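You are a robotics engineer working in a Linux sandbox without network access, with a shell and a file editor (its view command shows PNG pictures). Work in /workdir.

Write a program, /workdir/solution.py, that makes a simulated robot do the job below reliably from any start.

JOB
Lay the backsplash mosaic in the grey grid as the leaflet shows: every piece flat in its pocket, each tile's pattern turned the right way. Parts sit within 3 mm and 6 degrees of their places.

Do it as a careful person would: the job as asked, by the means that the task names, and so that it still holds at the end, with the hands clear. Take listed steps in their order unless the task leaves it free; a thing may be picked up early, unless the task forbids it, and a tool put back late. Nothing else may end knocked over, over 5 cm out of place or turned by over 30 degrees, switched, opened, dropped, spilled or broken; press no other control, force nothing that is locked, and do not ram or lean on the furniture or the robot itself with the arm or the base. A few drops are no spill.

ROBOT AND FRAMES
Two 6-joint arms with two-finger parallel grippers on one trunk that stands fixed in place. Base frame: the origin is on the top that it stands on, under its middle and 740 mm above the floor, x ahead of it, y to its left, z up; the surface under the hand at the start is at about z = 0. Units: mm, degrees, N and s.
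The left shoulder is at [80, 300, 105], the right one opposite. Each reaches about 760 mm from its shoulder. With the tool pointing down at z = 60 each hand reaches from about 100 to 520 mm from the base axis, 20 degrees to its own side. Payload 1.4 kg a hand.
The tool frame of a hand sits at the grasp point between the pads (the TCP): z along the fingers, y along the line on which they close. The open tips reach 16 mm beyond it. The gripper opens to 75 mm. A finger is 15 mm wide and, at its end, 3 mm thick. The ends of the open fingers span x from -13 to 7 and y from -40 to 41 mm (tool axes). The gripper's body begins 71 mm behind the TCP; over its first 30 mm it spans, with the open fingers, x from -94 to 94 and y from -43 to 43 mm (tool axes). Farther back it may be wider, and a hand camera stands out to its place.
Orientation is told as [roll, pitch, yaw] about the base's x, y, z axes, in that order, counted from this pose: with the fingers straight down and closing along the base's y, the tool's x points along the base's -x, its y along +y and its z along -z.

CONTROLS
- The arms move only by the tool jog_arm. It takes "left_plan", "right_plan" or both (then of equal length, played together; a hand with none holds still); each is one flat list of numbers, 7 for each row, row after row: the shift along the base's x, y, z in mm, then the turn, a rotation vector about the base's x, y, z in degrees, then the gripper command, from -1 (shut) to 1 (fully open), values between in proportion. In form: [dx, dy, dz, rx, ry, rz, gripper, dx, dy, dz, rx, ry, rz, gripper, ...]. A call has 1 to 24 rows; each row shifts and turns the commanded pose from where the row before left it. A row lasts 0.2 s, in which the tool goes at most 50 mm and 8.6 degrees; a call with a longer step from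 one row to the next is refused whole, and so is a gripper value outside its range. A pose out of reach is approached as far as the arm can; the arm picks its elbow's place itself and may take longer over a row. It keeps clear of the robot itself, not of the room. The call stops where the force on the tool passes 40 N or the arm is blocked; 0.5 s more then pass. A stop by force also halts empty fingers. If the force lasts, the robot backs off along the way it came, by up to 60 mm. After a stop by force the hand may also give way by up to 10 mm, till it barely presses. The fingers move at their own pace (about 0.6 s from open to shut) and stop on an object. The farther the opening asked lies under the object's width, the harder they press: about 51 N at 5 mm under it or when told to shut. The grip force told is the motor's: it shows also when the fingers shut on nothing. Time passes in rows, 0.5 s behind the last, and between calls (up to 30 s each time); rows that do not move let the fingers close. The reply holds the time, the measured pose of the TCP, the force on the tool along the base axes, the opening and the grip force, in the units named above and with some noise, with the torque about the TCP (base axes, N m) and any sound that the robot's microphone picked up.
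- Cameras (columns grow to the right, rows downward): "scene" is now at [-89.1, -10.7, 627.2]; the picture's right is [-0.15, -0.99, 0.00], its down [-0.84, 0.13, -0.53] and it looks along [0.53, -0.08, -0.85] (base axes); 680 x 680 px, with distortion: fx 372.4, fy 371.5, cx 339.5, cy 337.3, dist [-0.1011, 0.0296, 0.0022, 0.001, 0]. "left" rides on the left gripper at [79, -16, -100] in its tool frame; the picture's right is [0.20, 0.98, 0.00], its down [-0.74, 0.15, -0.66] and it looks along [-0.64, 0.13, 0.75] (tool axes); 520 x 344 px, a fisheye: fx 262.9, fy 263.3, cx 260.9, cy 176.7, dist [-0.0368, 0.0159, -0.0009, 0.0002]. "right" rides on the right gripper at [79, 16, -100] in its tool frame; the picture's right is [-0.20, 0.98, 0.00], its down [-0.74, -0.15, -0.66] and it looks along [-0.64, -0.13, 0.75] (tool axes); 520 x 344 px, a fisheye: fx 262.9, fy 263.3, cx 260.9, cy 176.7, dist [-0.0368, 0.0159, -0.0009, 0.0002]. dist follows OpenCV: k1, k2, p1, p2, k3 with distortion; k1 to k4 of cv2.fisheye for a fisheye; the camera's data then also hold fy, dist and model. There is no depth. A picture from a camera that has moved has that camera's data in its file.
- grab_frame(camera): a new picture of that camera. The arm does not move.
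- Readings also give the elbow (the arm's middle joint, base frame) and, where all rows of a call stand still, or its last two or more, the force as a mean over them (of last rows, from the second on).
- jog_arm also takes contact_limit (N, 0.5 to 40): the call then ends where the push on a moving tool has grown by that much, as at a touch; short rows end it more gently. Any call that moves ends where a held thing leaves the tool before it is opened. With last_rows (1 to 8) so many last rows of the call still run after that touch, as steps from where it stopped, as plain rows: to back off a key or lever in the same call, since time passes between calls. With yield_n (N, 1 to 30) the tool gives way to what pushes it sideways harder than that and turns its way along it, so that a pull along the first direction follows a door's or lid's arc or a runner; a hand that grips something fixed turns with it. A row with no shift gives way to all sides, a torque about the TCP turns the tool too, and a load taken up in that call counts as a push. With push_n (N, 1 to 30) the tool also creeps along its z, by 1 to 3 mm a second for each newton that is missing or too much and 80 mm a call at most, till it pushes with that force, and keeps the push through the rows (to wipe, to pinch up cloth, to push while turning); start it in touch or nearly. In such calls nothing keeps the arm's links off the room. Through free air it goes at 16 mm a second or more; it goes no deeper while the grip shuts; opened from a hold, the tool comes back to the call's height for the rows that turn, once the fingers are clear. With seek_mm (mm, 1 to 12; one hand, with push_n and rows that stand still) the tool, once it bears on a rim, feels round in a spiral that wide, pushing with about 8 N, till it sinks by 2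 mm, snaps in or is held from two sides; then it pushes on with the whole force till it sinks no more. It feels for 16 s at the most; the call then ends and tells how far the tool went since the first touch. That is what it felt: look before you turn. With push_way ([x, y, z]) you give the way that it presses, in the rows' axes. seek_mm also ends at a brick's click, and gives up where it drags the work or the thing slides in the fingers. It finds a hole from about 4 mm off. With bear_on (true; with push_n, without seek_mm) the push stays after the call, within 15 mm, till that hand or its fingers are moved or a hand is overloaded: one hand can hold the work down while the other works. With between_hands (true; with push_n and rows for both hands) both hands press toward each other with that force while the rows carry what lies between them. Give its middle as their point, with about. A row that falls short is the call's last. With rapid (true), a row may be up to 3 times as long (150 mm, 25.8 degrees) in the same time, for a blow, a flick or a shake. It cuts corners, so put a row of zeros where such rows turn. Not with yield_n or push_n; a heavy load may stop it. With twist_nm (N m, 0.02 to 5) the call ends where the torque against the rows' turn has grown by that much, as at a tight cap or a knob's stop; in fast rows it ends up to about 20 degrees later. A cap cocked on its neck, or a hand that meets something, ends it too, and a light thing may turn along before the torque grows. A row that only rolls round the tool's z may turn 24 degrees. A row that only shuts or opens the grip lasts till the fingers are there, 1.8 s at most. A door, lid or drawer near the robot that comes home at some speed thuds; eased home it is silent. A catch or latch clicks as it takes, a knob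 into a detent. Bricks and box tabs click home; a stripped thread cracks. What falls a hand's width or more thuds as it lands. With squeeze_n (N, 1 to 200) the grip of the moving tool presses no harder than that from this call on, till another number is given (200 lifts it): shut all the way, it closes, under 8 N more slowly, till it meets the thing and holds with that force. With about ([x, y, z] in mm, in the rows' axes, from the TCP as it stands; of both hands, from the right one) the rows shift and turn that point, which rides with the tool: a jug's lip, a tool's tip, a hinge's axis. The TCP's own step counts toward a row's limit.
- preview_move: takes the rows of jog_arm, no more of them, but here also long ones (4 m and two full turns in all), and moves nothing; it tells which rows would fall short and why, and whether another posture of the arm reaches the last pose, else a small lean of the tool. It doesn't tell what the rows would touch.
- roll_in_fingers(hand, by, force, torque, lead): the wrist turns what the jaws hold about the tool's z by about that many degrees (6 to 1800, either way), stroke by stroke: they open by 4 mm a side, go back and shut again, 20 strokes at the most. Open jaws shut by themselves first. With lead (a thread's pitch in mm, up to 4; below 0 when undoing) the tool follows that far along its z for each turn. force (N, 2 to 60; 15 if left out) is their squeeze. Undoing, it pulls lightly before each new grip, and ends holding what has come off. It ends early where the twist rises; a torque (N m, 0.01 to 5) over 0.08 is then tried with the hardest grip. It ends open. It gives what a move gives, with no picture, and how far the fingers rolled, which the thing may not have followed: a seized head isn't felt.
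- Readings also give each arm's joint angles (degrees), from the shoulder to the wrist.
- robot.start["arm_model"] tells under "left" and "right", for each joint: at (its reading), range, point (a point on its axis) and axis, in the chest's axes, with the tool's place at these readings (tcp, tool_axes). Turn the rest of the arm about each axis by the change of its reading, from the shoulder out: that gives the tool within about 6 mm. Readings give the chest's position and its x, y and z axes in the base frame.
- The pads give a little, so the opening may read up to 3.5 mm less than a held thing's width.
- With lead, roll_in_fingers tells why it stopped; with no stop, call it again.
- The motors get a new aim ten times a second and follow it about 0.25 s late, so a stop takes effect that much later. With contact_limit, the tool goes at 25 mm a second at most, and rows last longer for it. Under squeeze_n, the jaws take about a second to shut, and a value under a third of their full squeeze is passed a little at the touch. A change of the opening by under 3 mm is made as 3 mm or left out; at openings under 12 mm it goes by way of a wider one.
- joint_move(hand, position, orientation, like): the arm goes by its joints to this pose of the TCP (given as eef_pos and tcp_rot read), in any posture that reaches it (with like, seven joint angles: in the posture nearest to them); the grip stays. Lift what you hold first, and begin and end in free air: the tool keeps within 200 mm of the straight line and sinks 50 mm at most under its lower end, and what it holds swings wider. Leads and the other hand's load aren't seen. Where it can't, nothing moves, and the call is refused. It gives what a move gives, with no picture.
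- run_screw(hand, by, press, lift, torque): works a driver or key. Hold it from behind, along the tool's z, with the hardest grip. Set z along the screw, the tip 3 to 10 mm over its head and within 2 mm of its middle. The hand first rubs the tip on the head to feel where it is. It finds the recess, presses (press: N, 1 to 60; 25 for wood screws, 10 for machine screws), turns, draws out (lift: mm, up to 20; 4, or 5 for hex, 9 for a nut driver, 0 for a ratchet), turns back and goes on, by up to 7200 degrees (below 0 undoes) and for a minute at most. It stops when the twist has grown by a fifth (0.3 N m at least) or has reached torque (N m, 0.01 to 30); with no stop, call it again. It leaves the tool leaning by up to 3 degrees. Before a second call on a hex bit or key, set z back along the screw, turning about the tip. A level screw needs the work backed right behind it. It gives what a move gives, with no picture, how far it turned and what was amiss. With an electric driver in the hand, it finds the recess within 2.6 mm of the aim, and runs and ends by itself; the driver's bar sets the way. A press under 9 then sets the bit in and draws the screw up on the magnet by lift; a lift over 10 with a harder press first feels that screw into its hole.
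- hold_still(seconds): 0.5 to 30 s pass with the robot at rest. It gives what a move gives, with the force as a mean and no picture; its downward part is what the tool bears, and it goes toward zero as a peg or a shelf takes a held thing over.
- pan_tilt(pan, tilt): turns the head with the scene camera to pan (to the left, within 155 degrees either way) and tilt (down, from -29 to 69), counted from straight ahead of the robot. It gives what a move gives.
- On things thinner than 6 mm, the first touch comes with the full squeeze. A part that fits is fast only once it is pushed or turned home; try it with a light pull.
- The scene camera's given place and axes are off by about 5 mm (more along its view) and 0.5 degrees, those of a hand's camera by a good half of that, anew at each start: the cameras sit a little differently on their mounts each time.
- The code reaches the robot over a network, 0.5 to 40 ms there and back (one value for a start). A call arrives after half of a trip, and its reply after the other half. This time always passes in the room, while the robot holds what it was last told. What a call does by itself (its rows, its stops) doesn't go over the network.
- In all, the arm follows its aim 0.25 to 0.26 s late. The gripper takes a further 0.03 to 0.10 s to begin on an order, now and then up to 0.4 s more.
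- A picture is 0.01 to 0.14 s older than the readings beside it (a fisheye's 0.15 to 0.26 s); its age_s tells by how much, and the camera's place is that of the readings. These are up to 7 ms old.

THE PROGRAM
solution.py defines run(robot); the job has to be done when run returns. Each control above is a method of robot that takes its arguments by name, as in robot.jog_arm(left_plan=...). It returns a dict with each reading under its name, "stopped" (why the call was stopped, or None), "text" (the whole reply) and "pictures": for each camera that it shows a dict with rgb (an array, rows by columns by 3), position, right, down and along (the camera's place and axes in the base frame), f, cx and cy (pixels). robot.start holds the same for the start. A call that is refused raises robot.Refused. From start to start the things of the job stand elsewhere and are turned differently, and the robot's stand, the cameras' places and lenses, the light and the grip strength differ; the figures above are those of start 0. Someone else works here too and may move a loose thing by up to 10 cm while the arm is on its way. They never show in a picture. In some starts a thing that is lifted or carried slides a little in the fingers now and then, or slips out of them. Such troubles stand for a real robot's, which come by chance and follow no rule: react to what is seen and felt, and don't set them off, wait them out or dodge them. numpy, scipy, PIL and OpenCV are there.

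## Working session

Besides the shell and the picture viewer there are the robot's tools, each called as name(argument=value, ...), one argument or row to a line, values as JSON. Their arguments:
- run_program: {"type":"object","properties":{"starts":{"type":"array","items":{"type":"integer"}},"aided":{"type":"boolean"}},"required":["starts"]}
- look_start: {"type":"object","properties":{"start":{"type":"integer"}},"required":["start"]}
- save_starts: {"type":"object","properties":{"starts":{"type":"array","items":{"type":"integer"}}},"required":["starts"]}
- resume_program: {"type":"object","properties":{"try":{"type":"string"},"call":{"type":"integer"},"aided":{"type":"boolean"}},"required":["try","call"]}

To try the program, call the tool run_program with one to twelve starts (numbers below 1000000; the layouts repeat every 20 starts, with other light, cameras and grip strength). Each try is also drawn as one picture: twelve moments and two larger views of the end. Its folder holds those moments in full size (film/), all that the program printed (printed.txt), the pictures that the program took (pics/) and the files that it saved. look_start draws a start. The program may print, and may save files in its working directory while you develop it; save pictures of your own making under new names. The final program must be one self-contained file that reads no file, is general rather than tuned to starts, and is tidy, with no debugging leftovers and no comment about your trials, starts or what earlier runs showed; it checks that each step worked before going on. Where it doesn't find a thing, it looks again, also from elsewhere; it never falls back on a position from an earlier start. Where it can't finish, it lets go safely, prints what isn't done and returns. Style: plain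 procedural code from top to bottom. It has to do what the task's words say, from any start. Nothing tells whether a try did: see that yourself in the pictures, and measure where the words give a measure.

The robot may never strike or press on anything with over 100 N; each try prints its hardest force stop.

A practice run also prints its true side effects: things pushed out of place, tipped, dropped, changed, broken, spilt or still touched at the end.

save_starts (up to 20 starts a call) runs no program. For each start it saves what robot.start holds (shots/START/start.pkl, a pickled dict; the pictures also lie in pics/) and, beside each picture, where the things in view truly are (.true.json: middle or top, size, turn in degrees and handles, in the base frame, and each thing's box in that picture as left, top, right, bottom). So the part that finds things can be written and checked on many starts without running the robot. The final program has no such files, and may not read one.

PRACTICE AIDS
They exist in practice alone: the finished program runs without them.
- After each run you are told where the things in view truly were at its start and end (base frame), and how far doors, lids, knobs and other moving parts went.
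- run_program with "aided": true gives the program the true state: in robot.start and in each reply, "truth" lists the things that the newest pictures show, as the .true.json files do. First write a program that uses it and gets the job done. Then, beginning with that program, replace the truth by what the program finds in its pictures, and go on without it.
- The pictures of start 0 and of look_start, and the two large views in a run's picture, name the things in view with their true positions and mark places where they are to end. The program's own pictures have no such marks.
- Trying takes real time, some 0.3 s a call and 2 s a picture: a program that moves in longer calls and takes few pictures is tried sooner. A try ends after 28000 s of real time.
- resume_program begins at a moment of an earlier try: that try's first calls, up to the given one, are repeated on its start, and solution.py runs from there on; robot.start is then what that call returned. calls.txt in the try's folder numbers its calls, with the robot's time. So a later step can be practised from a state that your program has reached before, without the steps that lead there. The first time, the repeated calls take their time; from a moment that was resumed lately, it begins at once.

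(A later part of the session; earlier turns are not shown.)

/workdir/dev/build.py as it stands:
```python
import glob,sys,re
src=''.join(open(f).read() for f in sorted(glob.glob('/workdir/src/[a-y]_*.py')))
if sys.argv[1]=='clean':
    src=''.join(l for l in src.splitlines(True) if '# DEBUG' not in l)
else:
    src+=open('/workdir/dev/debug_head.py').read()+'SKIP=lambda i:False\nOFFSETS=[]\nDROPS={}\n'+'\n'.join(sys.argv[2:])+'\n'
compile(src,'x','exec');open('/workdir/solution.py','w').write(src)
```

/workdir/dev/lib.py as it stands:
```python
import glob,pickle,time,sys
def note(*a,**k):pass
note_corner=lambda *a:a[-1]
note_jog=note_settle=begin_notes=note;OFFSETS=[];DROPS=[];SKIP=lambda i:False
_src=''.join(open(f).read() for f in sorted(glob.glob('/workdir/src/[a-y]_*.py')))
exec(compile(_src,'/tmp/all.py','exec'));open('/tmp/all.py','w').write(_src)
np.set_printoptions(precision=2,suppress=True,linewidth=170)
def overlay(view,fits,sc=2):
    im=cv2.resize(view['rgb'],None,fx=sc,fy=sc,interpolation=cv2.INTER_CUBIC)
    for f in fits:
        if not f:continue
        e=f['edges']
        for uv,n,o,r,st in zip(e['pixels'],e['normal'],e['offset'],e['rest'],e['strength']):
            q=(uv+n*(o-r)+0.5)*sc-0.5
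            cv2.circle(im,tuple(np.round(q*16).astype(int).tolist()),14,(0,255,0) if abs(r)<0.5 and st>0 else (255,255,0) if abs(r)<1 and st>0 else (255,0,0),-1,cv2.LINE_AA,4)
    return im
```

run_program(
  starts=[140,141,142,143,144,145,146,147,148,149],
  aided=false,
)

```text
start 140: the program ran to its end; ended at 1663 s after 832 calls; force stops 0; side effects: none; picture: runs/027_start140/film.png
truly, at the start (base frame, mm): blue tile middle [180.0, 125.0, 24.0], turned -93.0 degrees; yellow tile middle [180.0, -335.0, 24.0], turned -178.0 degrees; yellow tile middle [265.0, 205.0, 24.0], turned -89.0 degrees; blue tile middle [180.0, -255.0, 24.0], turned -92.0 degrees; green tile middle [350.0, -255.0, 24.0], turned -87.0 degrees; red tile middle [265.0, -335.0, 24.0], turned 93.0 degrees; red tile middle [350.0, 205.0, 24.0], turned -2.0 degrees; green tile middle [265.0, -255.0, 24.0], turned 89.0 degrees; blue tile middle [180.0, 205.0, 24.0], turned -177.0 degrees; yellow tile middle [265.0, 125.0, 24.0], turned -1.0 degrees; yellow tile middle [350.0, -335.0, 24.0], turned 179.0 degrees; blue tile middle [350.0, 125.0, 24.0], turned 88.0 degrees; long border strip middle [285.0, 330.0, 27.0], turned 0.0 degrees; short border strip middle [285.0, 280.0, 27.0], turned 0.0 degrees; long border strip middle [285.0, -460.0, 27.0], turned 0.0 degrees; short border strip middle [285.0, -410.0, 27.0], turned 0.0 degrees
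truly, at the end (base frame, mm): blue tile middle [336.0, -143.0, 21.0], turned 90.0 degrees; yellow tile middle [233.0, -39.0, 21.0], turned -90.0 degrees; yellow tile middle [337.0, -39.0, 21.0], turned 180.0 degrees; blue tile middle [233.0, 13.0, 21.0], turned -90.0 degrees; green tile middle [285.0, -142.0, 21.0], turned -180.0 degrees; red tile middle [285.0, -38.0, 21.0], turned -180.0 degrees; red tile middle [285.0, -91.0, 21.0], turned 0.0 degrees; green tile middle [285.0, 14.0, 21.0], turned 0.0 degrees; blue tile middle [233.0, -142.0, 21.0], turned 0.0 degrees; yellow tile middle [233.0, -90.0, 21.0], turned 0.0 degrees; yellow tile middle [337.0, -91.0, 21.0], turned 90.0 degrees; blue tile middle [337.0, 13.0, 21.0], turned 180.0 degrees; long border strip middle [197.0, -65.0, 24.0], turned -90.0 degrees; short border strip middle [285.0, 49.0, 24.0], turned 0.0 degrees; long border strip middle [373.0, -65.0, 24.0], turned 90.0 degrees; short border strip middle [285.0, -179.0, 24.0], turned 0.0 degrees

start 141: the program ran to its end; ended at 5536 s after 2744 calls; force stops 0; side effects: none; picture: runs/027_start141/film.png
truly, at the start (base frame, mm): blue tile middle [180.0, 25.0, 24.0], turned -93.0 degrees; yellow tile middle [180.0, -435.0, 24.0], turned -178.0 degrees; yellow tile middle [265.0, 105.0, 24.0], turned -89.0 degrees; blue tile middle [180.0, -355.0, 24.0], turned -92.0 degrees; green tile middle [350.0, -355.0, 24.0], turned -87.0 degrees; red tile middle [265.0, -435.0, 24.0], turned 93.0 degrees; red tile middle [350.0, 105.0, 24.0], turned -2.0 degrees; green tile middle [265.0, -355.0, 24.0], turned 89.0 degrees; blue tile middle [180.0, 105.0, 24.0], turned -177.0 degrees; yellow tile middle [265.0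, 25.0, 24.0], turned -1.0 degrees; yellow tile middle [350.0, -435.0, 24.0], turned 179.0 degrees; blue tile middle [350.0, 25.0, 24.0], turned 88.0 degrees; long border strip middle [285.0, 230.0, 27.0], turned 0.0 degrees; short border strip middle [285.0, 180.0, 27.0], turned 0.0 degrees; long border strip middle [285.0, -560.0, 27.0], turned 0.0 degrees; short border strip middle [285.0, -510.0, 27.0], turned 0.0 degrees
truly, at the end (base frame, mm): blue tile middle [232.0, -87.0, 21.0], turned -90.0 degrees; yellow tile middle [232.0, -191.0, 21.0], turned 0.0 degrees; yellow tile middle [336.0, -139.0, 21.0], turned -180.0 degrees; blue tile middle [233.0, -243.0, 21.0], turned 0.0 degrees; green tile middle [284.0, -87.0, 21.0], turned 0.0 degrees; red tile middle [284.0, -139.0, 21.0], turned 180.0 degrees; red tile middle [285.0, -192.0, 21.0], turned 0.0 degrees; green tile middle [284.0, -243.0, 21.0], turned -180.0 degrees; blue tile middle [337.0, -87.0, 21.0], turned -180.0 degrees; yellow tile middle [336.0, -191.0, 21.0], turned 90.0 degrees; yellow tile middle [233.0, -139.0, 21.0], turned -90.0 degrees; blue tile middle [337.0, -243.0, 21.0], turned 90.0 degrees; long border strip middle [197.0, -165.0, 24.0], turned 90.0 degrees; short border strip middle [281.0, 147.0, 20.0], turned 0.0 degrees; long border strip middle [373.0, -165.0, 24.0], turned 90.0 degrees; short border strip middle [285.0, -279.0, 24.0], turned 0.0 degrees
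Not done: the short piece at (0, 114) of the grid isn't laid.

start 142: the program ran to its end; ended at 1645 s after 826 calls; force stops 0; side effects: none; picture: runs/027_start142/film.png
truly, at the start (base frame, mm): blue tile middle [230.0, 75.0, 24.0], turned -93.0 degrees; yellow tile middle [230.0, -385.0, 24.0], turned -178.0 degrees; yellow tile middle [315.0, 155.0, 24.0], turned -89.0 degrees; blue tile middle [230.0, -305.0, 24.0], turned -92.0 degrees; green tile middle [400.0, -305.0, 24.0], turned -87.0 degrees; red tile middle [315.0, -385.0, 24.0], turned 93.0 degrees; red tile middle [400.0, 155.0, 24.0], turned -2.0 degrees; green tile middle [315.0, -305.0, 24.0], turned 89.0 degrees; blue tile middle [230.0, 155.0, 24.0], turned -177.0 degrees; yellow tile middle [315.0, 75.0, 24.0], turned -1.0 degrees; yellow tile middle [400.0, -385.0, 24.0], turned 179.0 degrees; blue tile middle [400.0, 75.0, 24.0], turned 88.0 degrees; long border strip middle [335.0, 280.0, 27.0], turned 0.0 degrees; short border strip middle [335.0, 230.0, 27.0], turned 0.0 degrees; long border strip middle [335.0, -510.0, 27.0], turned 0.0 degrees; short border strip middle [335.0, -460.0, 27.0], turned 0.0 degrees
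truly, at the end (base frame, mm): blue tile middle [283.0, -193.0, 21.0], turned 0.0 degrees; yellow tile middle [283.0, -141.0, 21.0], turned 0.0 degrees; yellow tile middle [283.0, -89.0, 21.0], turned -90.0 degrees; blue tile middle [283.0, -37.0, 21.0], turned -90.0 degrees; green tile middle [335.0, -193.0, 21.0], turned 180.0 degrees; red tile middle [335.0, -142.0, 21.0], turned 0.0 degrees; red tile middle [335.0, -89.0, 21.0], turned 180.0 degrees; green tile middle [336.0, -37.0, 21.0], turned 0.0 degrees; blue tile middle [387.0, -193.0, 21.0], turned 90.0 degrees; yellow tile middle [387.0, -141.0, 21.0], turned 90.0 degrees; yellow tile middle [387.0, -89.0, 21.0], turned 180.0 degrees; blue tile middle [387.0, -37.0, 21.0], turned -180.0 degrees; long border strip middle [247.0, -115.0, 24.0], turned -90.0 degrees; short border strip middle [336.0, -1.0, 24.0], turned 0.0 degrees; long border strip middle [423.0, -116.0, 24.0], turned 90.0 degrees; short border strip middle [335.0, -229.0, 24.0], turned 0.0 degrees

start 143: the program ran to its end; ended at 2896 s after 1177 calls; force stops 0; side effects: none; picture: runs/027_start143/film.png
truly, at the start (base frame, mm): blue tile middle [180.0, 75.0, 24.0], turned -93.0 degrees; yellow tile middle [180.0, -385.0, 24.0], turned -178.0 degrees; yellow tile middle [265.0, 155.0, 24.0], turned -89.0 degrees; blue tile middle [180.0, -305.0, 24.0], turned -92.0 degrees; green tile middle [350.0, -305.0, 24.0], turned -87.0 degrees; red tile middle [265.0, -385.0, 24.0], turned 93.0 degrees; red tile middle [350.0, 155.0, 24.0], turned -2.0 degrees; green tile middle [265.0, -305.0, 24.0], turned 89.0 degrees; blue tile middle [180.0, 155.0, 24.0], turned -177.0 degrees; yellow tile middle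 [265.0, 75.0, 24.0], turned -1.0 degrees; yellow tile middle [350.0, -385.0, 24.0], turned 179.0 degrees; blue tile middle [350.0, 75.0, 24.0], turned 88.0 degrees; long border strip middle [285.0, 280.0, 27.0], turned 0.0 degrees; short border strip middle [285.0, 230.0, 27.0], turned 0.0 degrees; long border strip middle [285.0, -510.0, 27.0], turned 0.0 degrees; short border strip middle [285.0, -460.0, 27.0], turned 0.0 degrees
truly, at the end (base frame, mm): blue tile middle [338.0, -193.0, 21.0], turned 90.0 degrees; yellow tile middle [233.0, -142.0, 21.0], turned 0.0 degrees; yellow tile middle [233.0, -90.0, 21.0], turned -90.0 degrees; blue tile middle [234.0, -193.0, 21.0], turned 0.0 degrees; green tile middle [286.0, -38.0, 21.0], turned 0.0 degrees; red tile middle [286.0, -142.0, 21.0], turned 0.0 degrees; red tile middle [285.0, -89.0, 21.0], turned -180.0 degrees; green tile middle [286.0, -194.0, 21.0], turned 180.0 degrees; blue tile middle [234.0, -37.0, 21.0], turned -90.0 degrees; yellow tile middle [337.0, -141.0, 21.0], turned 90.0 degrees; yellow tile middle [337.0, -90.0, 21.0], turned 180.0 degrees; blue tile middle [337.0, -37.0, 21.0], turned -180.0 degrees; long border strip middle [197.0, -115.0, 24.0], turned -90.0 degrees; short border strip middle [286.0, -1.0, 24.0], turned 0.0 degrees; long border strip middle [374.0, -116.0, 24.0], turned 90.0 degrees; short border strip middle [286.0, -230.0, 24.0], turned 0.0 degrees
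Not done: the corner piece at (-88, -114) of the grid isn't laid.

start 144: the program ran to its end; ended at 1662 s after 853 calls; force stops 0; side effects: none; picture: runs/027_start144/film.png
truly, at the start (base frame, mm): blue tile middle [180.0, 25.0, 24.0], turned -93.0 degrees; yellow tile middle [180.0, -435.0, 24.0], turned -178.0 degrees; yellow tile middle [265.0, 105.0, 24.0], turned -89.0 degrees; blue tile middle [180.0, -355.0, 24.0], turned -92.0 degrees; green tile middle [350.0, -355.0, 24.0], turned -87.0 degrees; red tile middle [265.0, -435.0, 24.0], turned 93.0 degrees; red tile middle [350.0, 105.0, 24.0], turned -2.0 degrees; green tile middle [265.0, -355.0, 24.0], turned 89.0 degrees; blue tile middle [180.0, 105.0, 24.0], turned -177.0 degrees; yellow tile middle [265.0, 25.0, 24.0], turned -1.0 degrees; yellow tile middle [350.0, -435.0, 24.0], turned 179.0 degrees; blue tile middle [350.0, 25.0, 24.0], turned 88.0 degrees; long border strip middle [285.0, 230.0, 27.0], turned 0.0 degrees; short border strip middle [285.0, 180.0, 27.0], turned 0.0 degrees; long border strip middle [285.0, -560.0, 27.0], turned 0.0 degrees; short border strip middle [285.0, -510.0, 27.0], turned 0.0 degrees
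truly, at the end (base frame, mm): blue tile middle [234.0, -86.0, 21.0], turned -90.0 degrees; yellow tile middle [233.0, -190.0, 21.0], turned 0.0 degrees; yellow tile middle [338.0, -139.0, 21.0], turned -180.0 degrees; blue tile middle [234.0, -243.0, 21.0], turned 0.0 degrees; green tile middle [286.0, -87.0, 21.0], turned 0.0 degrees; red tile middle [286.0, -139.0, 21.0], turned -180.0 degrees; red tile middle [286.0, -190.0, 21.0], turned 0.0 degrees; green tile middle [286.0, -243.0, 21.0], turned 180.0 degrees; blue tile middle [338.0, -86.0, 21.0], turned 180.0 degrees; yellow tile middle [337.0, -191.0, 21.0], turned 90.0 degrees; yellow tile middle [233.0, -138.0, 21.0], turned -90.0 degrees; blue tile middle [337.0, -242.0, 21.0], turned 90.0 degrees; long border strip middle [198.0, -165.0, 24.0], turned -90.0 degrees; short border strip middle [286.0, -51.0, 24.0], turned 0.0 degrees; long border strip middle [374.0, -164.0, 24.0], turned 90.0 degrees; short border strip middle [286.0, -279.0, 24.0], turned 0.0 degrees

start 145: the program ran to its end; ended at 1669 s after 862 calls; force stops 0; side effects: none; picture: runs/027_start145/film.png
truly, at the start (base frame, mm): blue tile middle [230.0, 75.0, 24.0], turned -93.0 degrees; yellow tile middle [230.0, -385.0, 24.0], turned -178.0 degrees; yellow tile middle [315.0, 155.0, 24.0], turned -89.0 degrees; blue tile middle [230.0, -305.0, 24.0], turned -92.0 degrees; green tile middle [400.0, -305.0, 24.0], turned -87.0 degrees; red tile middle [315.0, -385.0, 24.0], turned 93.0 degrees; red tile middle [400.0, 155.0, 24.0], turned -2.0 degrees; green tile middle [315.0, -305.0, 24.0], turned 89.0 degrees; blue tile middle [230.0, 155.0, 24.0], turned -177.0 degrees; yellow tile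 middle [315.0, 75.0, 24.0], turned -1.0 degrees; yellow tile middle [400.0, -385.0, 24.0], turned 179.0 degrees; blue tile middle [400.0, 75.0, 24.0], turned 88.0 degrees; long border strip middle [335.0, 280.0, 27.0], turned 0.0 degrees; short border strip middle [335.0, 230.0, 27.0], turned 0.0 degrees; long border strip middle [335.0, -510.0, 27.0], turned 0.0 degrees; short border strip middle [335.0, -460.0, 27.0], turned 0.0 degrees
truly, at the end (base frame, mm): blue tile middle [387.0, -193.0, 21.0], turned 90.0 degrees; yellow tile middle [283.0, -141.0, 21.0], turned 0.0 degrees; yellow tile middle [283.0, -90.0, 21.0], turned -90.0 degrees; blue tile middle [283.0, -193.0, 21.0], turned 0.0 degrees; green tile middle [336.0, -193.0, 21.0], turned -180.0 degrees; red tile middle [336.0, -142.0, 21.0], turned 0.0 degrees; red tile middle [336.0, -89.0, 21.0], turned -180.0 degrees; green tile middle [335.0, -37.0, 21.0], turned 0.0 degrees; blue tile middle [284.0, -37.0, 21.0], turned -90.0 degrees; yellow tile middle [387.0, -141.0, 21.0], turned 90.0 degrees; yellow tile middle [387.0, -89.0, 21.0], turned -180.0 degrees; blue tile middle [387.0, -37.0, 21.0], turned 180.0 degrees; long border strip middle [247.0, -115.0, 24.0], turned -90.0 degrees; short border strip middle [335.0, -1.0, 24.0], turned 0.0 degrees; long border strip middle [424.0, -114.0, 24.0], turned 90.0 degrees; short border strip middle [336.0, -229.0, 24.0], turned 0.0 degrees

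start 146: the program ran to its end; ended at 1658 s after 836 calls; force stops 0; side effects: none; picture: runs/027_start146/film.png
truly, at the start (base frame, mm): blue tile middle [180.0, 75.0, 24.0], turned -93.0 degrees; yellow tile middle [180.0, -385.0, 24.0], turned -178.0 degrees; yellow tile middle [265.0, 155.0, 24.0], turned -89.0 degrees; blue tile middle [180.0, -305.0, 24.0], turned -92.0 degrees; green tile middle [350.0, -305.0, 24.0], turned -87.0 degrees; red tile middle [265.0, -385.0, 24.0], turned 93.0 degrees; red tile middle [350.0, 155.0, 24.0], turned -2.0 degrees; green tile middle [265.0, -305.0, 24.0], turned 89.0 degrees; blue tile middle [180.0, 155.0, 24.0], turned -177.0 degrees; yellow tile middle [265.0, 75.0, 24.0], turned -1.0 degrees; yellow tile middle [350.0, -385.0, 24.0], turned 179.0 degrees; blue tile middle [350.0, 75.0, 24.0], turned 88.0 degrees; long border strip middle [285.0, 280.0, 27.0], turned 0.0 degrees; short border strip middle [285.0, 230.0, 27.0], turned 0.0 degrees; long border strip middle [285.0, -510.0, 27.0], turned 0.0 degrees; short border strip middle [285.0, -460.0, 27.0], turned 0.0 degrees
truly, at the end (base frame, mm): blue tile middle [338.0, -193.0, 21.0], turned 90.0 degrees; yellow tile middle [233.0, -141.0, 21.0], turned 0.0 degrees; yellow tile middle [233.0, -90.0, 21.0], turned -90.0 degrees; blue tile middle [233.0, -193.0, 21.0], turned 0.0 degrees; green tile middle [285.0, -37.0, 21.0], turned 0.0 degrees; red tile middle [286.0, -142.0, 21.0], turned 0.0 degrees; red tile middle [285.0, -90.0, 21.0], turned -180.0 degrees; green tile middle [286.0, -194.0, 21.0], turned -180.0 degrees; blue tile middle [233.0, -37.0, 21.0], turned -90.0 degrees; yellow tile middle [338.0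, -141.0, 21.0], turned 90.0 degrees; yellow tile middle [337.0, -89.0, 21.0], turned -180.0 degrees; blue tile middle [337.0, -37.0, 21.0], turned -180.0 degrees; long border strip middle [197.0, -116.0, 24.0], turned -90.0 degrees; short border strip middle [285.0, -1.0, 24.0], turned 0.0 degrees; long border strip middle [373.0, -114.0, 24.0], turned 90.0 degrees; short border strip middle [286.0, -229.0, 24.0], turned 0.0 degrees

start 147: the program ran to its end; ended at 1609 s after 812 calls; force stops 0; side effects: none; picture: runs/027_start147/film.png
truly, at the start (base frame, mm): blue tile middle [180.0, 75.0, 24.0], turned -93.0 degrees; yellow tile middle [265.0, 155.0, 24.0], turned -89.0 degrees; blue tile middle [180.0, -305.0, 24.0], turned -92.0 degrees; green tile middle [350.0, -305.0, 24.0], turned -87.0 degrees; red tile middle [265.0, -385.0, 24.0], turned 93.0 degrees; red tile middle [350.0, 155.0, 24.0], turned -2.0 degrees; green tile middle [265.0, -305.0, 24.0], turned 89.0 degrees; blue tile middle [180.0, 155.0, 24.0], turned -177.0 degrees; yellow tile middle [265.0, 75.0, 24.0], turned -1.0 degrees; yellow tile middle [350.0, -385.0, 24.0], turned 179.0 degrees; blue tile middle [350.0, 75.0, 24.0], turned 88.0 degrees; long border strip middle [285.0, 280.0, 27.0], turned 0.0 degrees; short border strip middle [285.0, 230.0, 27.0], turned 0.0 degrees; long border strip middle [285.0, -510.0, 27.0], turned 0.0 degrees; short border strip middle [285.0, -460.0, 27.0], turned 0.0 degrees; corner tile middle [431.0, 27.0, 22.0], turned 136.0 degrees
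truly, at the end (base frame, mm): blue tile middle [337.0, -193.0, 21.0], turned 90.0 degrees; yellow tile middle [233.0, -141.0, 21.0], turned 0.0 degrees; yellow tile middle [233.0, -89.0, 21.0], turned -90.0 degrees; blue tile middle [234.0, -193.0, 21.0], turned 0.0 degrees; green tile middle [286.0, -37.0, 21.0], turned 0.0 degrees; red tile middle [286.0, -89.0, 21.0], turned 180.0 degrees; red tile middle [286.0, -141.0, 21.0], turned 0.0 degrees; green tile middle [286.0, -194.0, 21.0], turned 180.0 degrees; blue tile middle [234.0, -37.0, 21.0], turned -90.0 degrees; yellow tile middle [337.0, -141.0, 21.0], turned 90.0 degrees; yellow tile middle [338.0, -90.0, 21.0], turned 180.0 degrees; blue tile middle [338.0, -37.0, 21.0], turned 180.0 degrees; long border strip middle [197.0, -115.0, 24.0], turned -90.0 degrees; short border strip middle [286.0, -2.0, 24.0], turned 0.0 degrees; long border strip middle [373.0, -115.0, 24.0], turned 90.0 degrees; short border strip middle [285.0, -229.0, 24.0], turned 0.0 degrees

start 148: the program ran to its end; ended at 1759 s after 912 calls; force stops 0; side effects: none; picture: runs/027_start148/film.png
truly, at the start (base frame, mm): blue tile middle [230.0, 75.0, 24.0], turned -93.0 degrees; yellow tile middle [230.0, -385.0, 24.0], turned -178.0 degrees; yellow tile middle [315.0, 155.0, 24.0], turned -89.0 degrees; blue tile middle [230.0, -305.0, 24.0], turned -92.0 degrees; green tile middle [400.0, -305.0, 24.0], turned -87.0 degrees; red tile middle [315.0, -385.0, 24.0], turned 93.0 degrees; red tile middle [400.0, 155.0, 24.0], turned -2.0 degrees; green tile middle [315.0, -305.0, 24.0], turned 89.0 degrees; blue tile middle [230.0, 155.0, 24.0], turned -177.0 degrees; yellow tile middle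 [315.0, 75.0, 24.0], turned -1.0 degrees; yellow tile middle [400.0, -385.0, 24.0], turned 179.0 degrees; blue tile middle [400.0, 75.0, 24.0], turned 88.0 degrees; long border strip middle [335.0, 280.0, 27.0], turned 0.0 degrees; short border strip middle [335.0, 230.0, 27.0], turned 0.0 degrees; long border strip middle [335.0, -510.0, 27.0], turned 0.0 degrees; short border strip middle [335.0, -460.0, 27.0], turned 0.0 degrees
truly, at the end (base frame, mm): blue tile middle [387.0, -193.0, 21.0], turned 90.0 degrees; yellow tile middle [284.0, -141.0, 21.0], turned -1.0 degrees; yellow tile middle [284.0, -89.0, 21.0], turned -90.0 degrees; blue tile middle [283.0, -193.0, 21.0], turned 0.0 degrees; green tile middle [335.0, -193.0, 21.0], turned 180.0 degrees; red tile middle [336.0, -140.0, 21.0], turned 0.0 degrees; red tile middle [335.0, -89.0, 21.0], turned -180.0 degrees; green tile middle [335.0, -37.0, 21.0], turned 0.0 degrees; blue tile middle [284.0, -36.0, 21.0], turned -90.0 degrees; yellow tile middle [387.0, -141.0, 21.0], turned 90.0 degrees; yellow tile middle [387.0, -89.0, 21.0], turned 180.0 degrees; blue tile middle [388.0, -37.0, 21.0], turned -180.0 degrees; long border strip middle [248.0, -115.0, 24.0], turned -90.0 degrees; short border strip middle [335.0, -1.0, 24.0], turned 0.0 degrees; long border strip middle [423.0, -116.0, 24.0], turned 90.0 degrees; short border strip middle [335.0, -229.0, 24.0], turned 0.0 degrees

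start 149: the program ran to its end; ended at 1659 s after 831 calls; force stops 0; side effects: none; picture: runs/027_start149/film.png
truly, at the start (base frame, mm): blue tile middle [180.0, 125.0, 24.0], turned -93.0 degrees; yellow tile middle [180.0, -335.0, 24.0], turned -178.0 degrees; yellow tile middle [265.0, 205.0, 24.0], turned -89.0 degrees; blue tile middle [180.0, -255.0, 24.0], turned -92.0 degrees; green tile middle [350.0, -255.0, 24.0], turned -87.0 degrees; red tile middle [265.0, -335.0, 24.0], turned 93.0 degrees; red tile middle [350.0, 205.0, 24.0], turned -2.0 degrees; green tile middle [265.0, -255.0, 24.0], turned 89.0 degrees; blue tile middle [180.0, 205.0, 24.0], turned -177.0 degrees; yellow tile middle [265.0, 125.0, 24.0], turned -1.0 degrees; yellow tile middle [350.0, -335.0, 24.0], turned 179.0 degrees; blue tile middle [350.0, 125.0, 24.0], turned 88.0 degrees; long border strip middle [285.0, 330.0, 27.0], turned 0.0 degrees; short border strip middle [285.0, 280.0, 27.0], turned 0.0 degrees; long border strip middle [285.0, -460.0, 27.0], turned 0.0 degrees; short border strip middle [285.0, -410.0, 27.0], turned 0.0 degrees
truly, at the end (base frame, mm): blue tile middle [337.0, -142.0, 21.0], turned 90.0 degrees; yellow tile middle [233.0, -39.0, 21.0], turned -90.0 degrees; yellow tile middle [338.0, -39.0, 21.0], turned 180.0 degrees; blue tile middle [234.0, 14.0, 21.0], turned -90.0 degrees; green tile middle [285.0, -143.0, 21.0], turned 180.0 degrees; red tile middle [285.0, -39.0, 21.0], turned -180.0 degrees; red tile middle [285.0, -90.0, 21.0], turned 0.0 degrees; green tile middle [285.0, 14.0, 21.0], turned 0.0 degrees; blue tile middle [234.0, -143.0, 21.0], turned 0.0 degrees; yellow tile middle [233.0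, -90.0, 21.0], turned 0.0 degrees; yellow tile middle [338.0, -90.0, 21.0], turned 90.0 degrees; blue tile middle [338.0, 14.0, 21.0], turned -180.0 degrees; long border strip middle [198.0, -65.0, 24.0], turned -90.0 degrees; short border strip middle [286.0, 50.0, 24.0], turned 0.0 degrees; long border strip middle [373.0, -65.0, 24.0], turned 90.0 degrees; short border strip middle [285.0, -179.0, 24.0], turned 0.0 degrees
```

```bash
cd /workdir && ls runs/027_start141 runs/027_start143 && ls runs/027_start141/pics | wc -l && ls runs/027_start143/pics | wc -l && cat runs/027_start14[13]/printed.txt && head -5 runs/027_start141/calls.txt && df -h . | tail -1; for f in dev/end.py dev/last.py dev/cr.py dev/show.py dev/hist.py; do echo "== $f"; head -30 $f; done
```

```text
runs/027_start141:
calls.txt
film
film.png
pics
printed.txt
solution.py

runs/027_start143:
calls.txt
film
film.png
pics
printed.txt
solution.py
1532
668
Not done: the short piece at (0, 114) of the grid isn't laid.
Not done: the corner piece at (-88, -114) of the grid isn't laid.
1 5.4 s jog_arm
2 9.2 s jog_arm
3 14.7 s jog_arm
4 18.4 s jog_arm
5 19.5 s pan_tilt
/dev/vda        252G  9.4G   72G  12% /
== dev/end.py
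import sys,glob,cv2,numpy as np
ims=[]
for run in sys.argv[1:]:
    im=cv2.imread(sorted(glob.glob(run+'/film/*.png'))[-1]);f=im.astype(float)
    m=(f[...,0]>1.3*f[...,2]+15).astype(np.float32);k=im.shape[0]/680
    m[:int(im.shape[0]*0.38)]=0;m[int(im.shape[0]*0.62):]=0;m[:,:int(im.shape[1]*0.3)]=0;m[:,int(im.shape[1]*0.7):]=0
    y,x=np.argwhere(m>0).mean(0).astype(int);a,b=int(60*k),int(85*k)
    c=cv2.resize(im[y-a:y+a,x-b:x+b],(510,360),interpolation=cv2.INTER_CUBIC);cv2.putText(c,run.split('_')[-1],(4,18),0,0.6,(0,0,0),2);ims.append(c)
while len(ims)%3:ims.append(ims[0]*0)
cv2.imwrite('pics/a.png',np.vstack([np.hstack(ims[i:i+3]) for i in range(0,len(ims),3)]));print(im.shape)
== dev/last.py
import sys,glob,cv2,numpy as np
rows=[]
for run in sys.argv[1:]:
    fs=sorted(glob.glob(run+'/pics/*.png'),key=lambda f:int(f.split('/')[-1].split('_')[0]))
    ims=[cv2.imread(f)[:290,40:480] for f in (fs[-6],fs[-3],fs[-2],fs[-1])]
    r=np.hstack(ims).copy();cv2.putText(r,run[-8:],(4,18),0,0.6,(0,255,255),2);rows.append(r)
cv2.imwrite('pics/a.png',np.vstack(rows))
== dev/cr.py
import sys;sys.path.insert(0,'dev')
from show import *
# cr.py run scale n:x0,y0,x1,y1 ...
run=sys.argv[1];sc=float(sys.argv[2]);ims=[]
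for a in sys.argv[3:]:
    n,_,b=a.partition(':');im=cv2.imread(picfile(run,int(n)));x0,y0,x1,y1=map(int,(b or '0,0,520,260').split(','))
    im=cv2.resize(im[y0:y1,x0:x1],None,fx=sc,fy=sc,interpolation=cv2.INTER_CUBIC);cv2.putText(im,n,(5,20),0,0.7,(255,0,255),2);ims.append(im)
h=max(i.shape[0] for i in ims);w=max(i.shape[1] for i in ims);ims=[np.pad(i,((0,h-i.shape[0]),(0,w-i.shape[1]),(0,0))) for i in ims]
c=max(1,min(len(ims),1650//w))
while len(ims)%c:ims.append(ims[0]*0)
cv2.imwrite('pics/a.png',np.vstack([np.hstack(ims[i:i+c]) for i in range(0,len(ims),c)]))
== dev/show.py
import sys;sys.path.insert(0,'dev')
from lib import *
def load(run):return pickle.load(open(f'{run}/notes.pkl','rb'))
def picfile(run,n):
    return sorted((f for f in glob.glob(f'{run}/pics/*.png') if not f.split('/')[-1].startswith('000')),key=lambda f:int(f.split('/')[-1].split('_')[0]))[n-1]
def getview(run,rec):
    v=dict(rec['view']);v['rgb']=cv2.imread(picfile(run,v['number']))[...,::-1].copy();v['image']=v['rgb'].astype(np.float32);v['clear']=np.ones(v['rgb'].shape[:2],np.uint8);return v
if __name__=='__main__':
    run=sys.argv[1];N=load(run);sc=float(sys.argv[2]);ims=[]
    for a in sys.argv[3:]:
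        n=int(a.rstrip('r'));R=[r for r in N if r['view'].get('number')==n]
        rgb=cv2.imread(picfile(run,n))[...,::-1].copy()
        im=overlay(dict(rgb=rgb),[] if a.endswith('r') else [r['fit'] for r in R],sc)
        if rgb.shape[0]==344:im=im[:int(250*sc)]
        cv2.putText(im,a,(5,20),0,0.7,(255,0,255),2);ims.append(im)
    c=1 if len(ims)==1 or sc>1.7 else 2 if sc>1 or len(ims)<5 else 3
    while len(ims)%c:ims.append(ims[0]*0)
    cv2.imwrite('pics/a.png',np.vstack([np.hstack(ims[i:i+c]) for i in range(0,len(ims),c)])[...,::-1])
== dev/hist.py
import sys;sys.path.insert(0,'dev')
from show import *
run,name,x,y=sys.argv[1],sys.argv[2],float(sys.argv[3]),float(sys.argv[4]);seen={}
for r in load(run):
    for v in r['views']:
        T=v.get('truth') or [];T=T['things'] if isinstance(T,dict) else T
        for t in T:
            if name in t['name'] and np.hypot(t['centre'][0]-x,t['centre'][1]-y)<25:seen[v['number']]=(t['centre'],t['yaw'],t['tilt'])
last=None;ln=None
for n in sorted(seen):
    if seen[n]!=last:print('(prev',ln,')',n,seen[n])
    last=seen[n];ln=n
```

View /workdir/runs/027_start141/film.png

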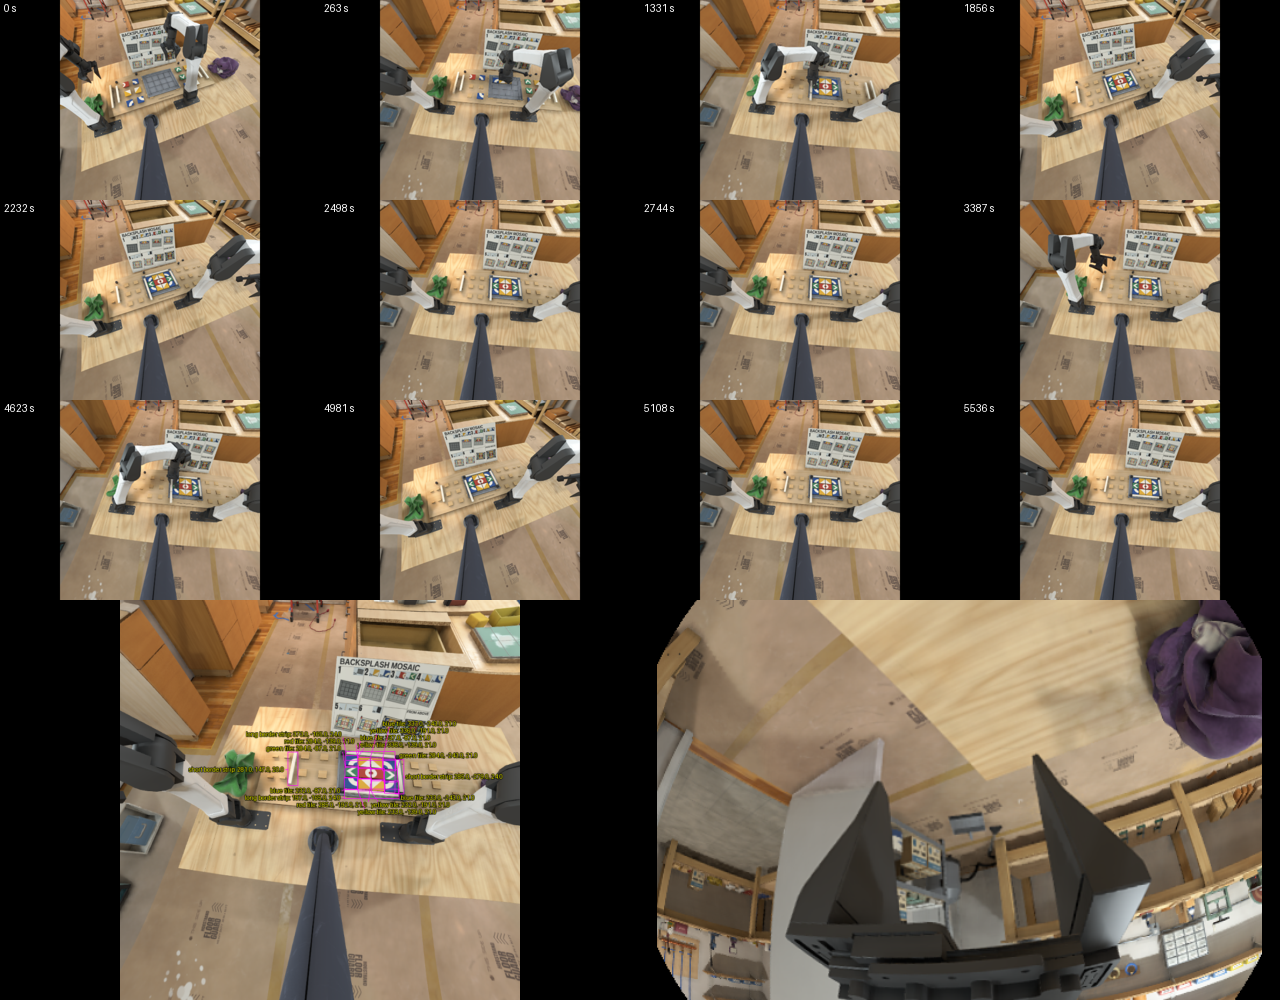

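View /workdir/runs/027_start143/film.png

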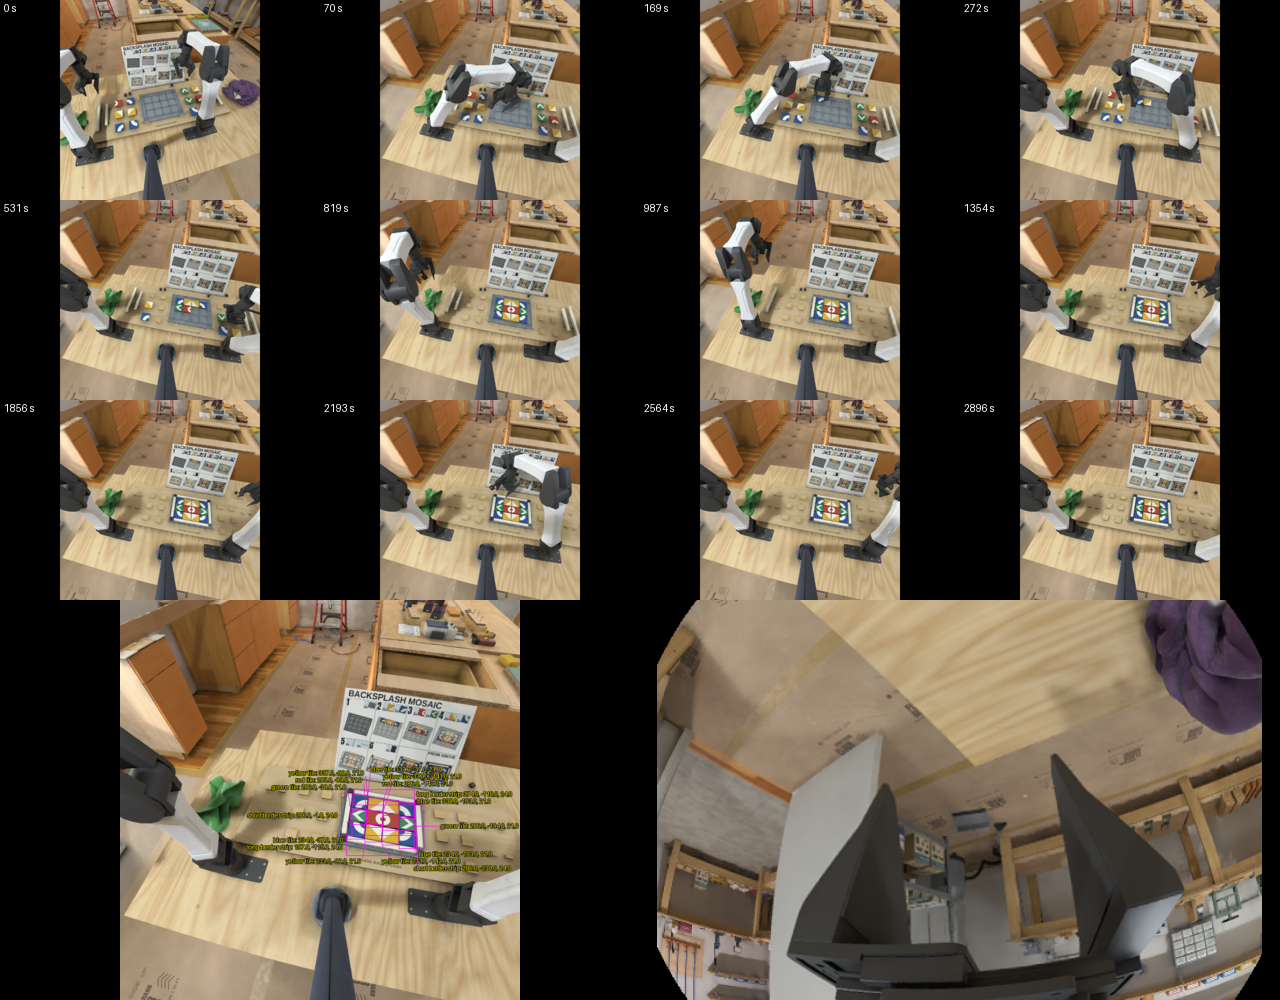

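```bash
cd /workdir && python3 dev/build.py debug && ls runs/027_start141/pics/*.png | sed 's/.*\///' | sort -n | awk -F_ '{printf "%s%s ", $1, substr($2,1,1)}' | fold -w 200 | head -30; echo; ls runs/027_start143/pics/*.png | sed 's/.*\///' | sort -n | awk -F_ '{printf "%s%s ", $1, substr($2,1,1)}' | fold -w 200; cat dev/brief.py; cat dev/lib.py | head -60
```

```text
000l 000r 000s 010s 013s 017s 021s 027l 030l 032l 036l 038l 041l 051r 054r 056r 060r 062r 065r 071r 073r 084r 086r 090r 100r 104r 107r 109r 117r 119r 127r 129r 134r 138r 140r 143r 150r 153r 159r 161r 
169r 171r 176r 178r 180r 187r 189r 195r 197r 200r 204r 206r 208r 217r 219r 226r 228r 232r 236r 238r 241r 247r 249r 257r 259r 262r 266r 268r 270r 277r 279r 287r 289r 295r 299r 301r 303r 311r 313r 319r 
321r 324r 329r 331r 333r 340r 342r 350r 352r 356r 360r 362r 364r 371r 373r 379r 381r 384r 386r 388r 392r 395r 397r 405r 407r 415r 417r 423r 427r 429r 431r 439r 441r 449r 451r 457r 462r 464r 466r 476l 
478l 487l 489l 494l 498l 500l 502l 511r 515r 517r 524s 527s 530s 533l 535l 537l 540l 542l 547r 555l 557l 565l 567l 573l 575l 581l 583l 590l 595l 597l 599l 604l 606l 618l 620l 626l 629l 635l 637l 643l 
648l 650l 652l 661r 663r 673r 675r 681r 683r 689r 691r 698r 703r 705r 708r 717l 719l 725l 727l 733l 735l 741l 743l 749l 755l 757l 759l 768r 770r 780r 782r 788r 790r 797r 799r 806r 811r 813r 815r 824l 
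826l 832l 834l 841l 843l 849l 851l 857l 862l 864l 866l 875r 877r 884r 887r 893r 895r 901r 903r 910r 915r 917r 919r 924r 926r 935r 937r 944r 946r 952r 954r 961r 966r 968r 970r 975r 977r 983r 985r 987r 
991r 993r 995r 1002s 1005s 1008s 1011l 1013l 1015l 1017l 1019l 1024r 1026r 1028r 1030r 1033r 1035r 1040r 1042r 1049r 1051r 1053r 1057r 1059r 1061r 1068s 1071s 1074s 1077l 1079l 1081l 1083l 1085l 1090r
 1092r 1094r 1096r 1098r 1101r 1106s 1109s 1112s 1115l 1117l 1119l 1121l 1123l 1128r 1130r 1132r 1134r 1136r 1138r 1144s 1147s 1150s 1153l 1155l 1157l 1159l 1161l 1166r 1168r 1170r 1172r 1174r 1176r 1
182s 1185s 1188s 1191l 1193l 1195l 1197l 1199l 1204r 1206r 1208r 1210r 1212r 1214r 1220s 1223s 1226s 1229l 1231l 1233l 1235l 1237l 1242r 1244r 1246r 1248r 1250r 1252r 1257s 1260s 1263s 1266l 1268l 127
0l 1272l 1274l 1279r 1281r 1283r 1285r 1287r 1289r 1294s 1297s 1300s 1303l 1305l 1307l 1309l 1311l 1316r 1318r 1320r 1322r 1324r 1326r 1331s 1334s 1337s 1340l 1342l 1344l 1346l 1348l 1353r 1355r 1357r
 1359r 1361r 1363r 1368s 1371s 1374s 1377l 1379l 1381l 1383l 1385l 1390r 1392r 1394r 1396r 1398r 1400r 1403r 1405r 1407r 1409r 1411r 1415r 1417r 1419r 1421r 1425r 1433l 1435l 1437l 1441l 1443l 1449r 1
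453r 1455r 1457r 1459r 1462r 1465r 1469r 1471r 1473r 1481r 1488r 1490r 1493r 1498r 1500r 1502r 1504r 1506r 1514r 1520r 1522r 1528r 1532r 1534r 1536r 1538r 1540r 1551l 1560l 1562l 1568l 1570l 1576l 157
8l 1584l 1590l 1592l 1594l 1596l 1599l 1607l 1615l 1617l 1623l 1625l 1631l 1633l 1639l 1645l 1647l 1649l 1651l 1653l 1662l 1671l 1673l 1679l 1681l 1687l 1689l 1696l 1703l 1707l 1709l 1711l 1713l 1720l
 1726l 1728l 1734l 1736l 1742l 1744l 1750l 1756l 1758l 1760l 1762l 1766l 1774l 1783l 1785l 1791l 1793l 1799l 1801l 1807l 1813l 1815l 1817l 1819l 1821l 1829l 1838l 1840l 1846l 1848l 1854l 1856l 1863l 1
870l 1874l 1876l 1878l 1881l 1888l 1894l 1896l 1902l 1904l 1910l 1912l 1918l 1924l 1926l 1928l 1930l 1933l 1945r 1954r 1956r 1962r 1964r 1970r 1972r 1978r 1983r 1985r 1987r 1989r 1991r 2003l 2009l 201
1l 2017l 2019l 2025l 2027l 2033l 2039l 2041l 2043l 2045l 2047l 2058r 2069r 2071r 2073r 2077r 2079r 2081r 2083r 2085r 2092l 2094l 2096l 2104r 2106r 2108r 2111r 2113r 2115r 2117r 2119r 2121r 2123r 2125r
 2129r 2131r 2133r 2135r 2137r 2139r 2148l 2150l 2158l 2160l 2166l 2168l 2174l 2176l 2182l 2187l 2189l 2191l 2196l 2198l 2205l 2207l 2213l 2215l 2221l 2223l 2229l 2235l 2237l 2239l 2244l 2246l 2255l 2
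257l 2263l 2265l 2271l 2273l 2279l 2284l 2286l 2288l 2293l 2295l 2303l 2305l 2311l 2313l 2319l 2321l 2327l 2332l 2334l 2336l 2341l 2343l 2350l 2352l 2358l 2360l 2366l 2368l 2374l 2379l 2381l 2383l 238
8l 2390l 2396l 2398l 2404l 2406l 2412l 2414l 2421l 2426l 2428l 2430l 2435l 2437l 2444l 2446l 2452l 2454l 2460l 2462l 2468l 2473l 2475l 2477l 2487r 2489r 2501r 2503r 2509r 2511r 2517r 2519r 2525r 2533l
 2535l 2539l 2546l 2553l 2555l 2557l 2563s 2566s 2569s 2572l 2574l 2576l 2578l 2580l 2585r 2587r 2589r 2591r 2593r 2595r 2600s 2603s 2606s 2609l 2611l 2613l 2615l 2617l 2622r 2624r 2626r 2628r 2630r 2
632r 2637s 2640s 2643s 2646l 2648l 2650l 2652l 2654l 2659r 2661r 2663r 2665r 2667r 2669r 2677l 2679l 2681l 2683l 2687l 2689l 2691l 2702r 2710r 2712r 2716r 2721r 2725r 2727r 2729r 2741l 2748l 2750l 275
3l 2758l 2761l 2763l 2765l 2767l 2770l 2772l 2774l 2781r 2783r 2785r 2788r 2790r 2792r 2794r 2796r 2799r 2801r 2803r 2807r 2809r 2811r 2813r 2815r 2817r 
000l 000r 000s 010s 013s 017s 021s 027l 030l 032l 036l 038l 041l 051r 054r 056r 060r 062r 065r 076l 079l 087l 089l 101l 105l 107l 110l 122r 124r 132r 134r 139r 144r 146r 148r 156r 158r 166r 168r 173r 
175r 180r 182r 184r 190r 193r 201r 204r 209r 211r 215r 217r 220r 227r 229r 236r 238r 240r 244r 246r 248r 258l 260l 268l 270l 280l 287l 297l 299l 303l 305l 307l 318r 320r 329r 331r 336r 340r 342r 345r 
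351r 353r 359r 361r 364r 368r 371r 373r 383l 386l 393l 395l 399l 401l 405l 407l 410l 416l 418l 425l 427l 430l 434l 436l 439l 448r 450r 458r 460r 464r 468r 470r 472r 480r 482r 489r 491r 495r 499r 501r 
503r 514l 516l 524l 526l 529l 533l 535l 537l 548r 550r 558r 560r 563r 567r 569r 572r 578s 581s 584s 587l 589l 591l 593l 595l 597l 603r 608r 610r 617r 619r 622r 626r 628r 631r 641l 643l 650l 652l 655l 
658l 668r 672r 674r 682l 684l 686l 690l 692l 699r 704r 707r 709r 711r 714r 716r 718r 720r 723r 725r 727r 730r 734r 738r 742r 746r 749r 752r 763l 770l 772l 777l 781l 783l 785l 787l 789l 800r 807r 809r 
811r 816r 818r 820r 822r 824r 835l 841l 843l 846l 850l 852l 854l 856l 859l 866r 869r 872r 875r 879r 883r 886r 889r 892r 896r 899r 902r 905r 910r 914r 918r 921r 924r 927r 931r 934r 937r 940r 943r 947r 
950r 953r 956r 960r 965r 969r 972r 975r 978r 982r 985r 988r 991r 994r 998r 1001r 1004r 1007r 1011r 1018l 1020l 1022l 1029r 1031r 1033r 1037r 1039r 1041r 1043r 1045r 1048r 1050r 1052r 1056r 1058r 1060r
 1063r 1066r 1070r 1073r 1077r 1080r 1083r 1086r 1090r 1094r 1098r 1101r 1104r 1108r 1112r 1115r 1118r 1121r 1124r 1127r 1130r 1133r 1136r 1140r 1145r 1149r 1152r 1155r 1158r 1161r 1164r 1167r 1170r 1
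173r 1176r 1179r 1182r 1185r 1189r 1192r 1195r 1198r 1205l 1207l 1209l 1216r 1218r 1220r 1223r 1225r 1227r 1229r 1231r 1234r 1237r 1239r 1243r 1245r import sys,re
for run in sys.argv[1:]:
    out=[];last=None
    for l in open(run+'/log.txt'):
        m=re.match(r"(\w+) piece at (\(.*?\)) \('(\w)\w+', (\S+), (\S+), \S+\) (relay)? ?(ROLL \d+)?",l)
        if m:
            name=m.group(1)+m.group(2).replace(' ','')
            if name!=last:out.append([name]);last=name
            out[-1].append('|'+m.group(3).upper()+(' '+(m.group(7) or 'relay') if m.group(6) else ''))
        elif out:
            for k,v in (('TEST DROP','drop'),('TEST ROLL','troll'),('no test roll','notroll'),('FALLEN','fell'),('ON ITS SIDE','side'),('PUT BACK','putback'),('rubbed','rub'),('NO PLAN','NOPLAN'),('out of reach, app','reach'),('survey','survey'),('force on','FORCE'),('blocked','BLOCK')):
                if k in l:out[-1].append(v)
            m=re.match(r'\s+TRUTH .*\] \S+ (\d+) \[',l)
            if m and m.group(1)!='0':out[-1].append(m.group(1)+'°')
    print(run[5:],'; '.join(' '.join(o) for o in out if len(o)>2))
import glob,pickle,time,sys
def note(*a,**k):pass
note_corner=lambda *a:a[-1]
note_jog=note_settle=begin_notes=note;OFFSETS=[];DROPS=[];SKIP=lambda i:False
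_src=''.join(open(f).read() for f in sorted(glob.glob('/workdir/src/[a-y]_*.py')))
exec(compile(_src,'/tmp/all.py','exec'));open('/tmp/all.py','w').write(_src)
np.set_printoptions(precision=2,suppress=True,linewidth=170)
def overlay(view,fits,sc=2):
    im=cv2.resize(view['rgb'],None,fx=sc,fy=sc,interpolation=cv2.INTER_CUBIC)
    for f in fits:
        if not f:continue
        e=f['edges']
        for uv,n,o,r,st in zip(e['pixels'],e['normal'],e['offset'],e['rest'],e['strength']):
            q=(uv+n*(o-r)+0.5)*sc-0.5
            cv2.circle(im,tuple(np.round(q*16).astype(int).tolist()),14,(0,255,0) if abs(r)<0.5 and st>0 else (255,255,0) if abs(r)<1 and st>0 else (255,0,0),-1,cv2.LINE_AA,4)
    return im
```

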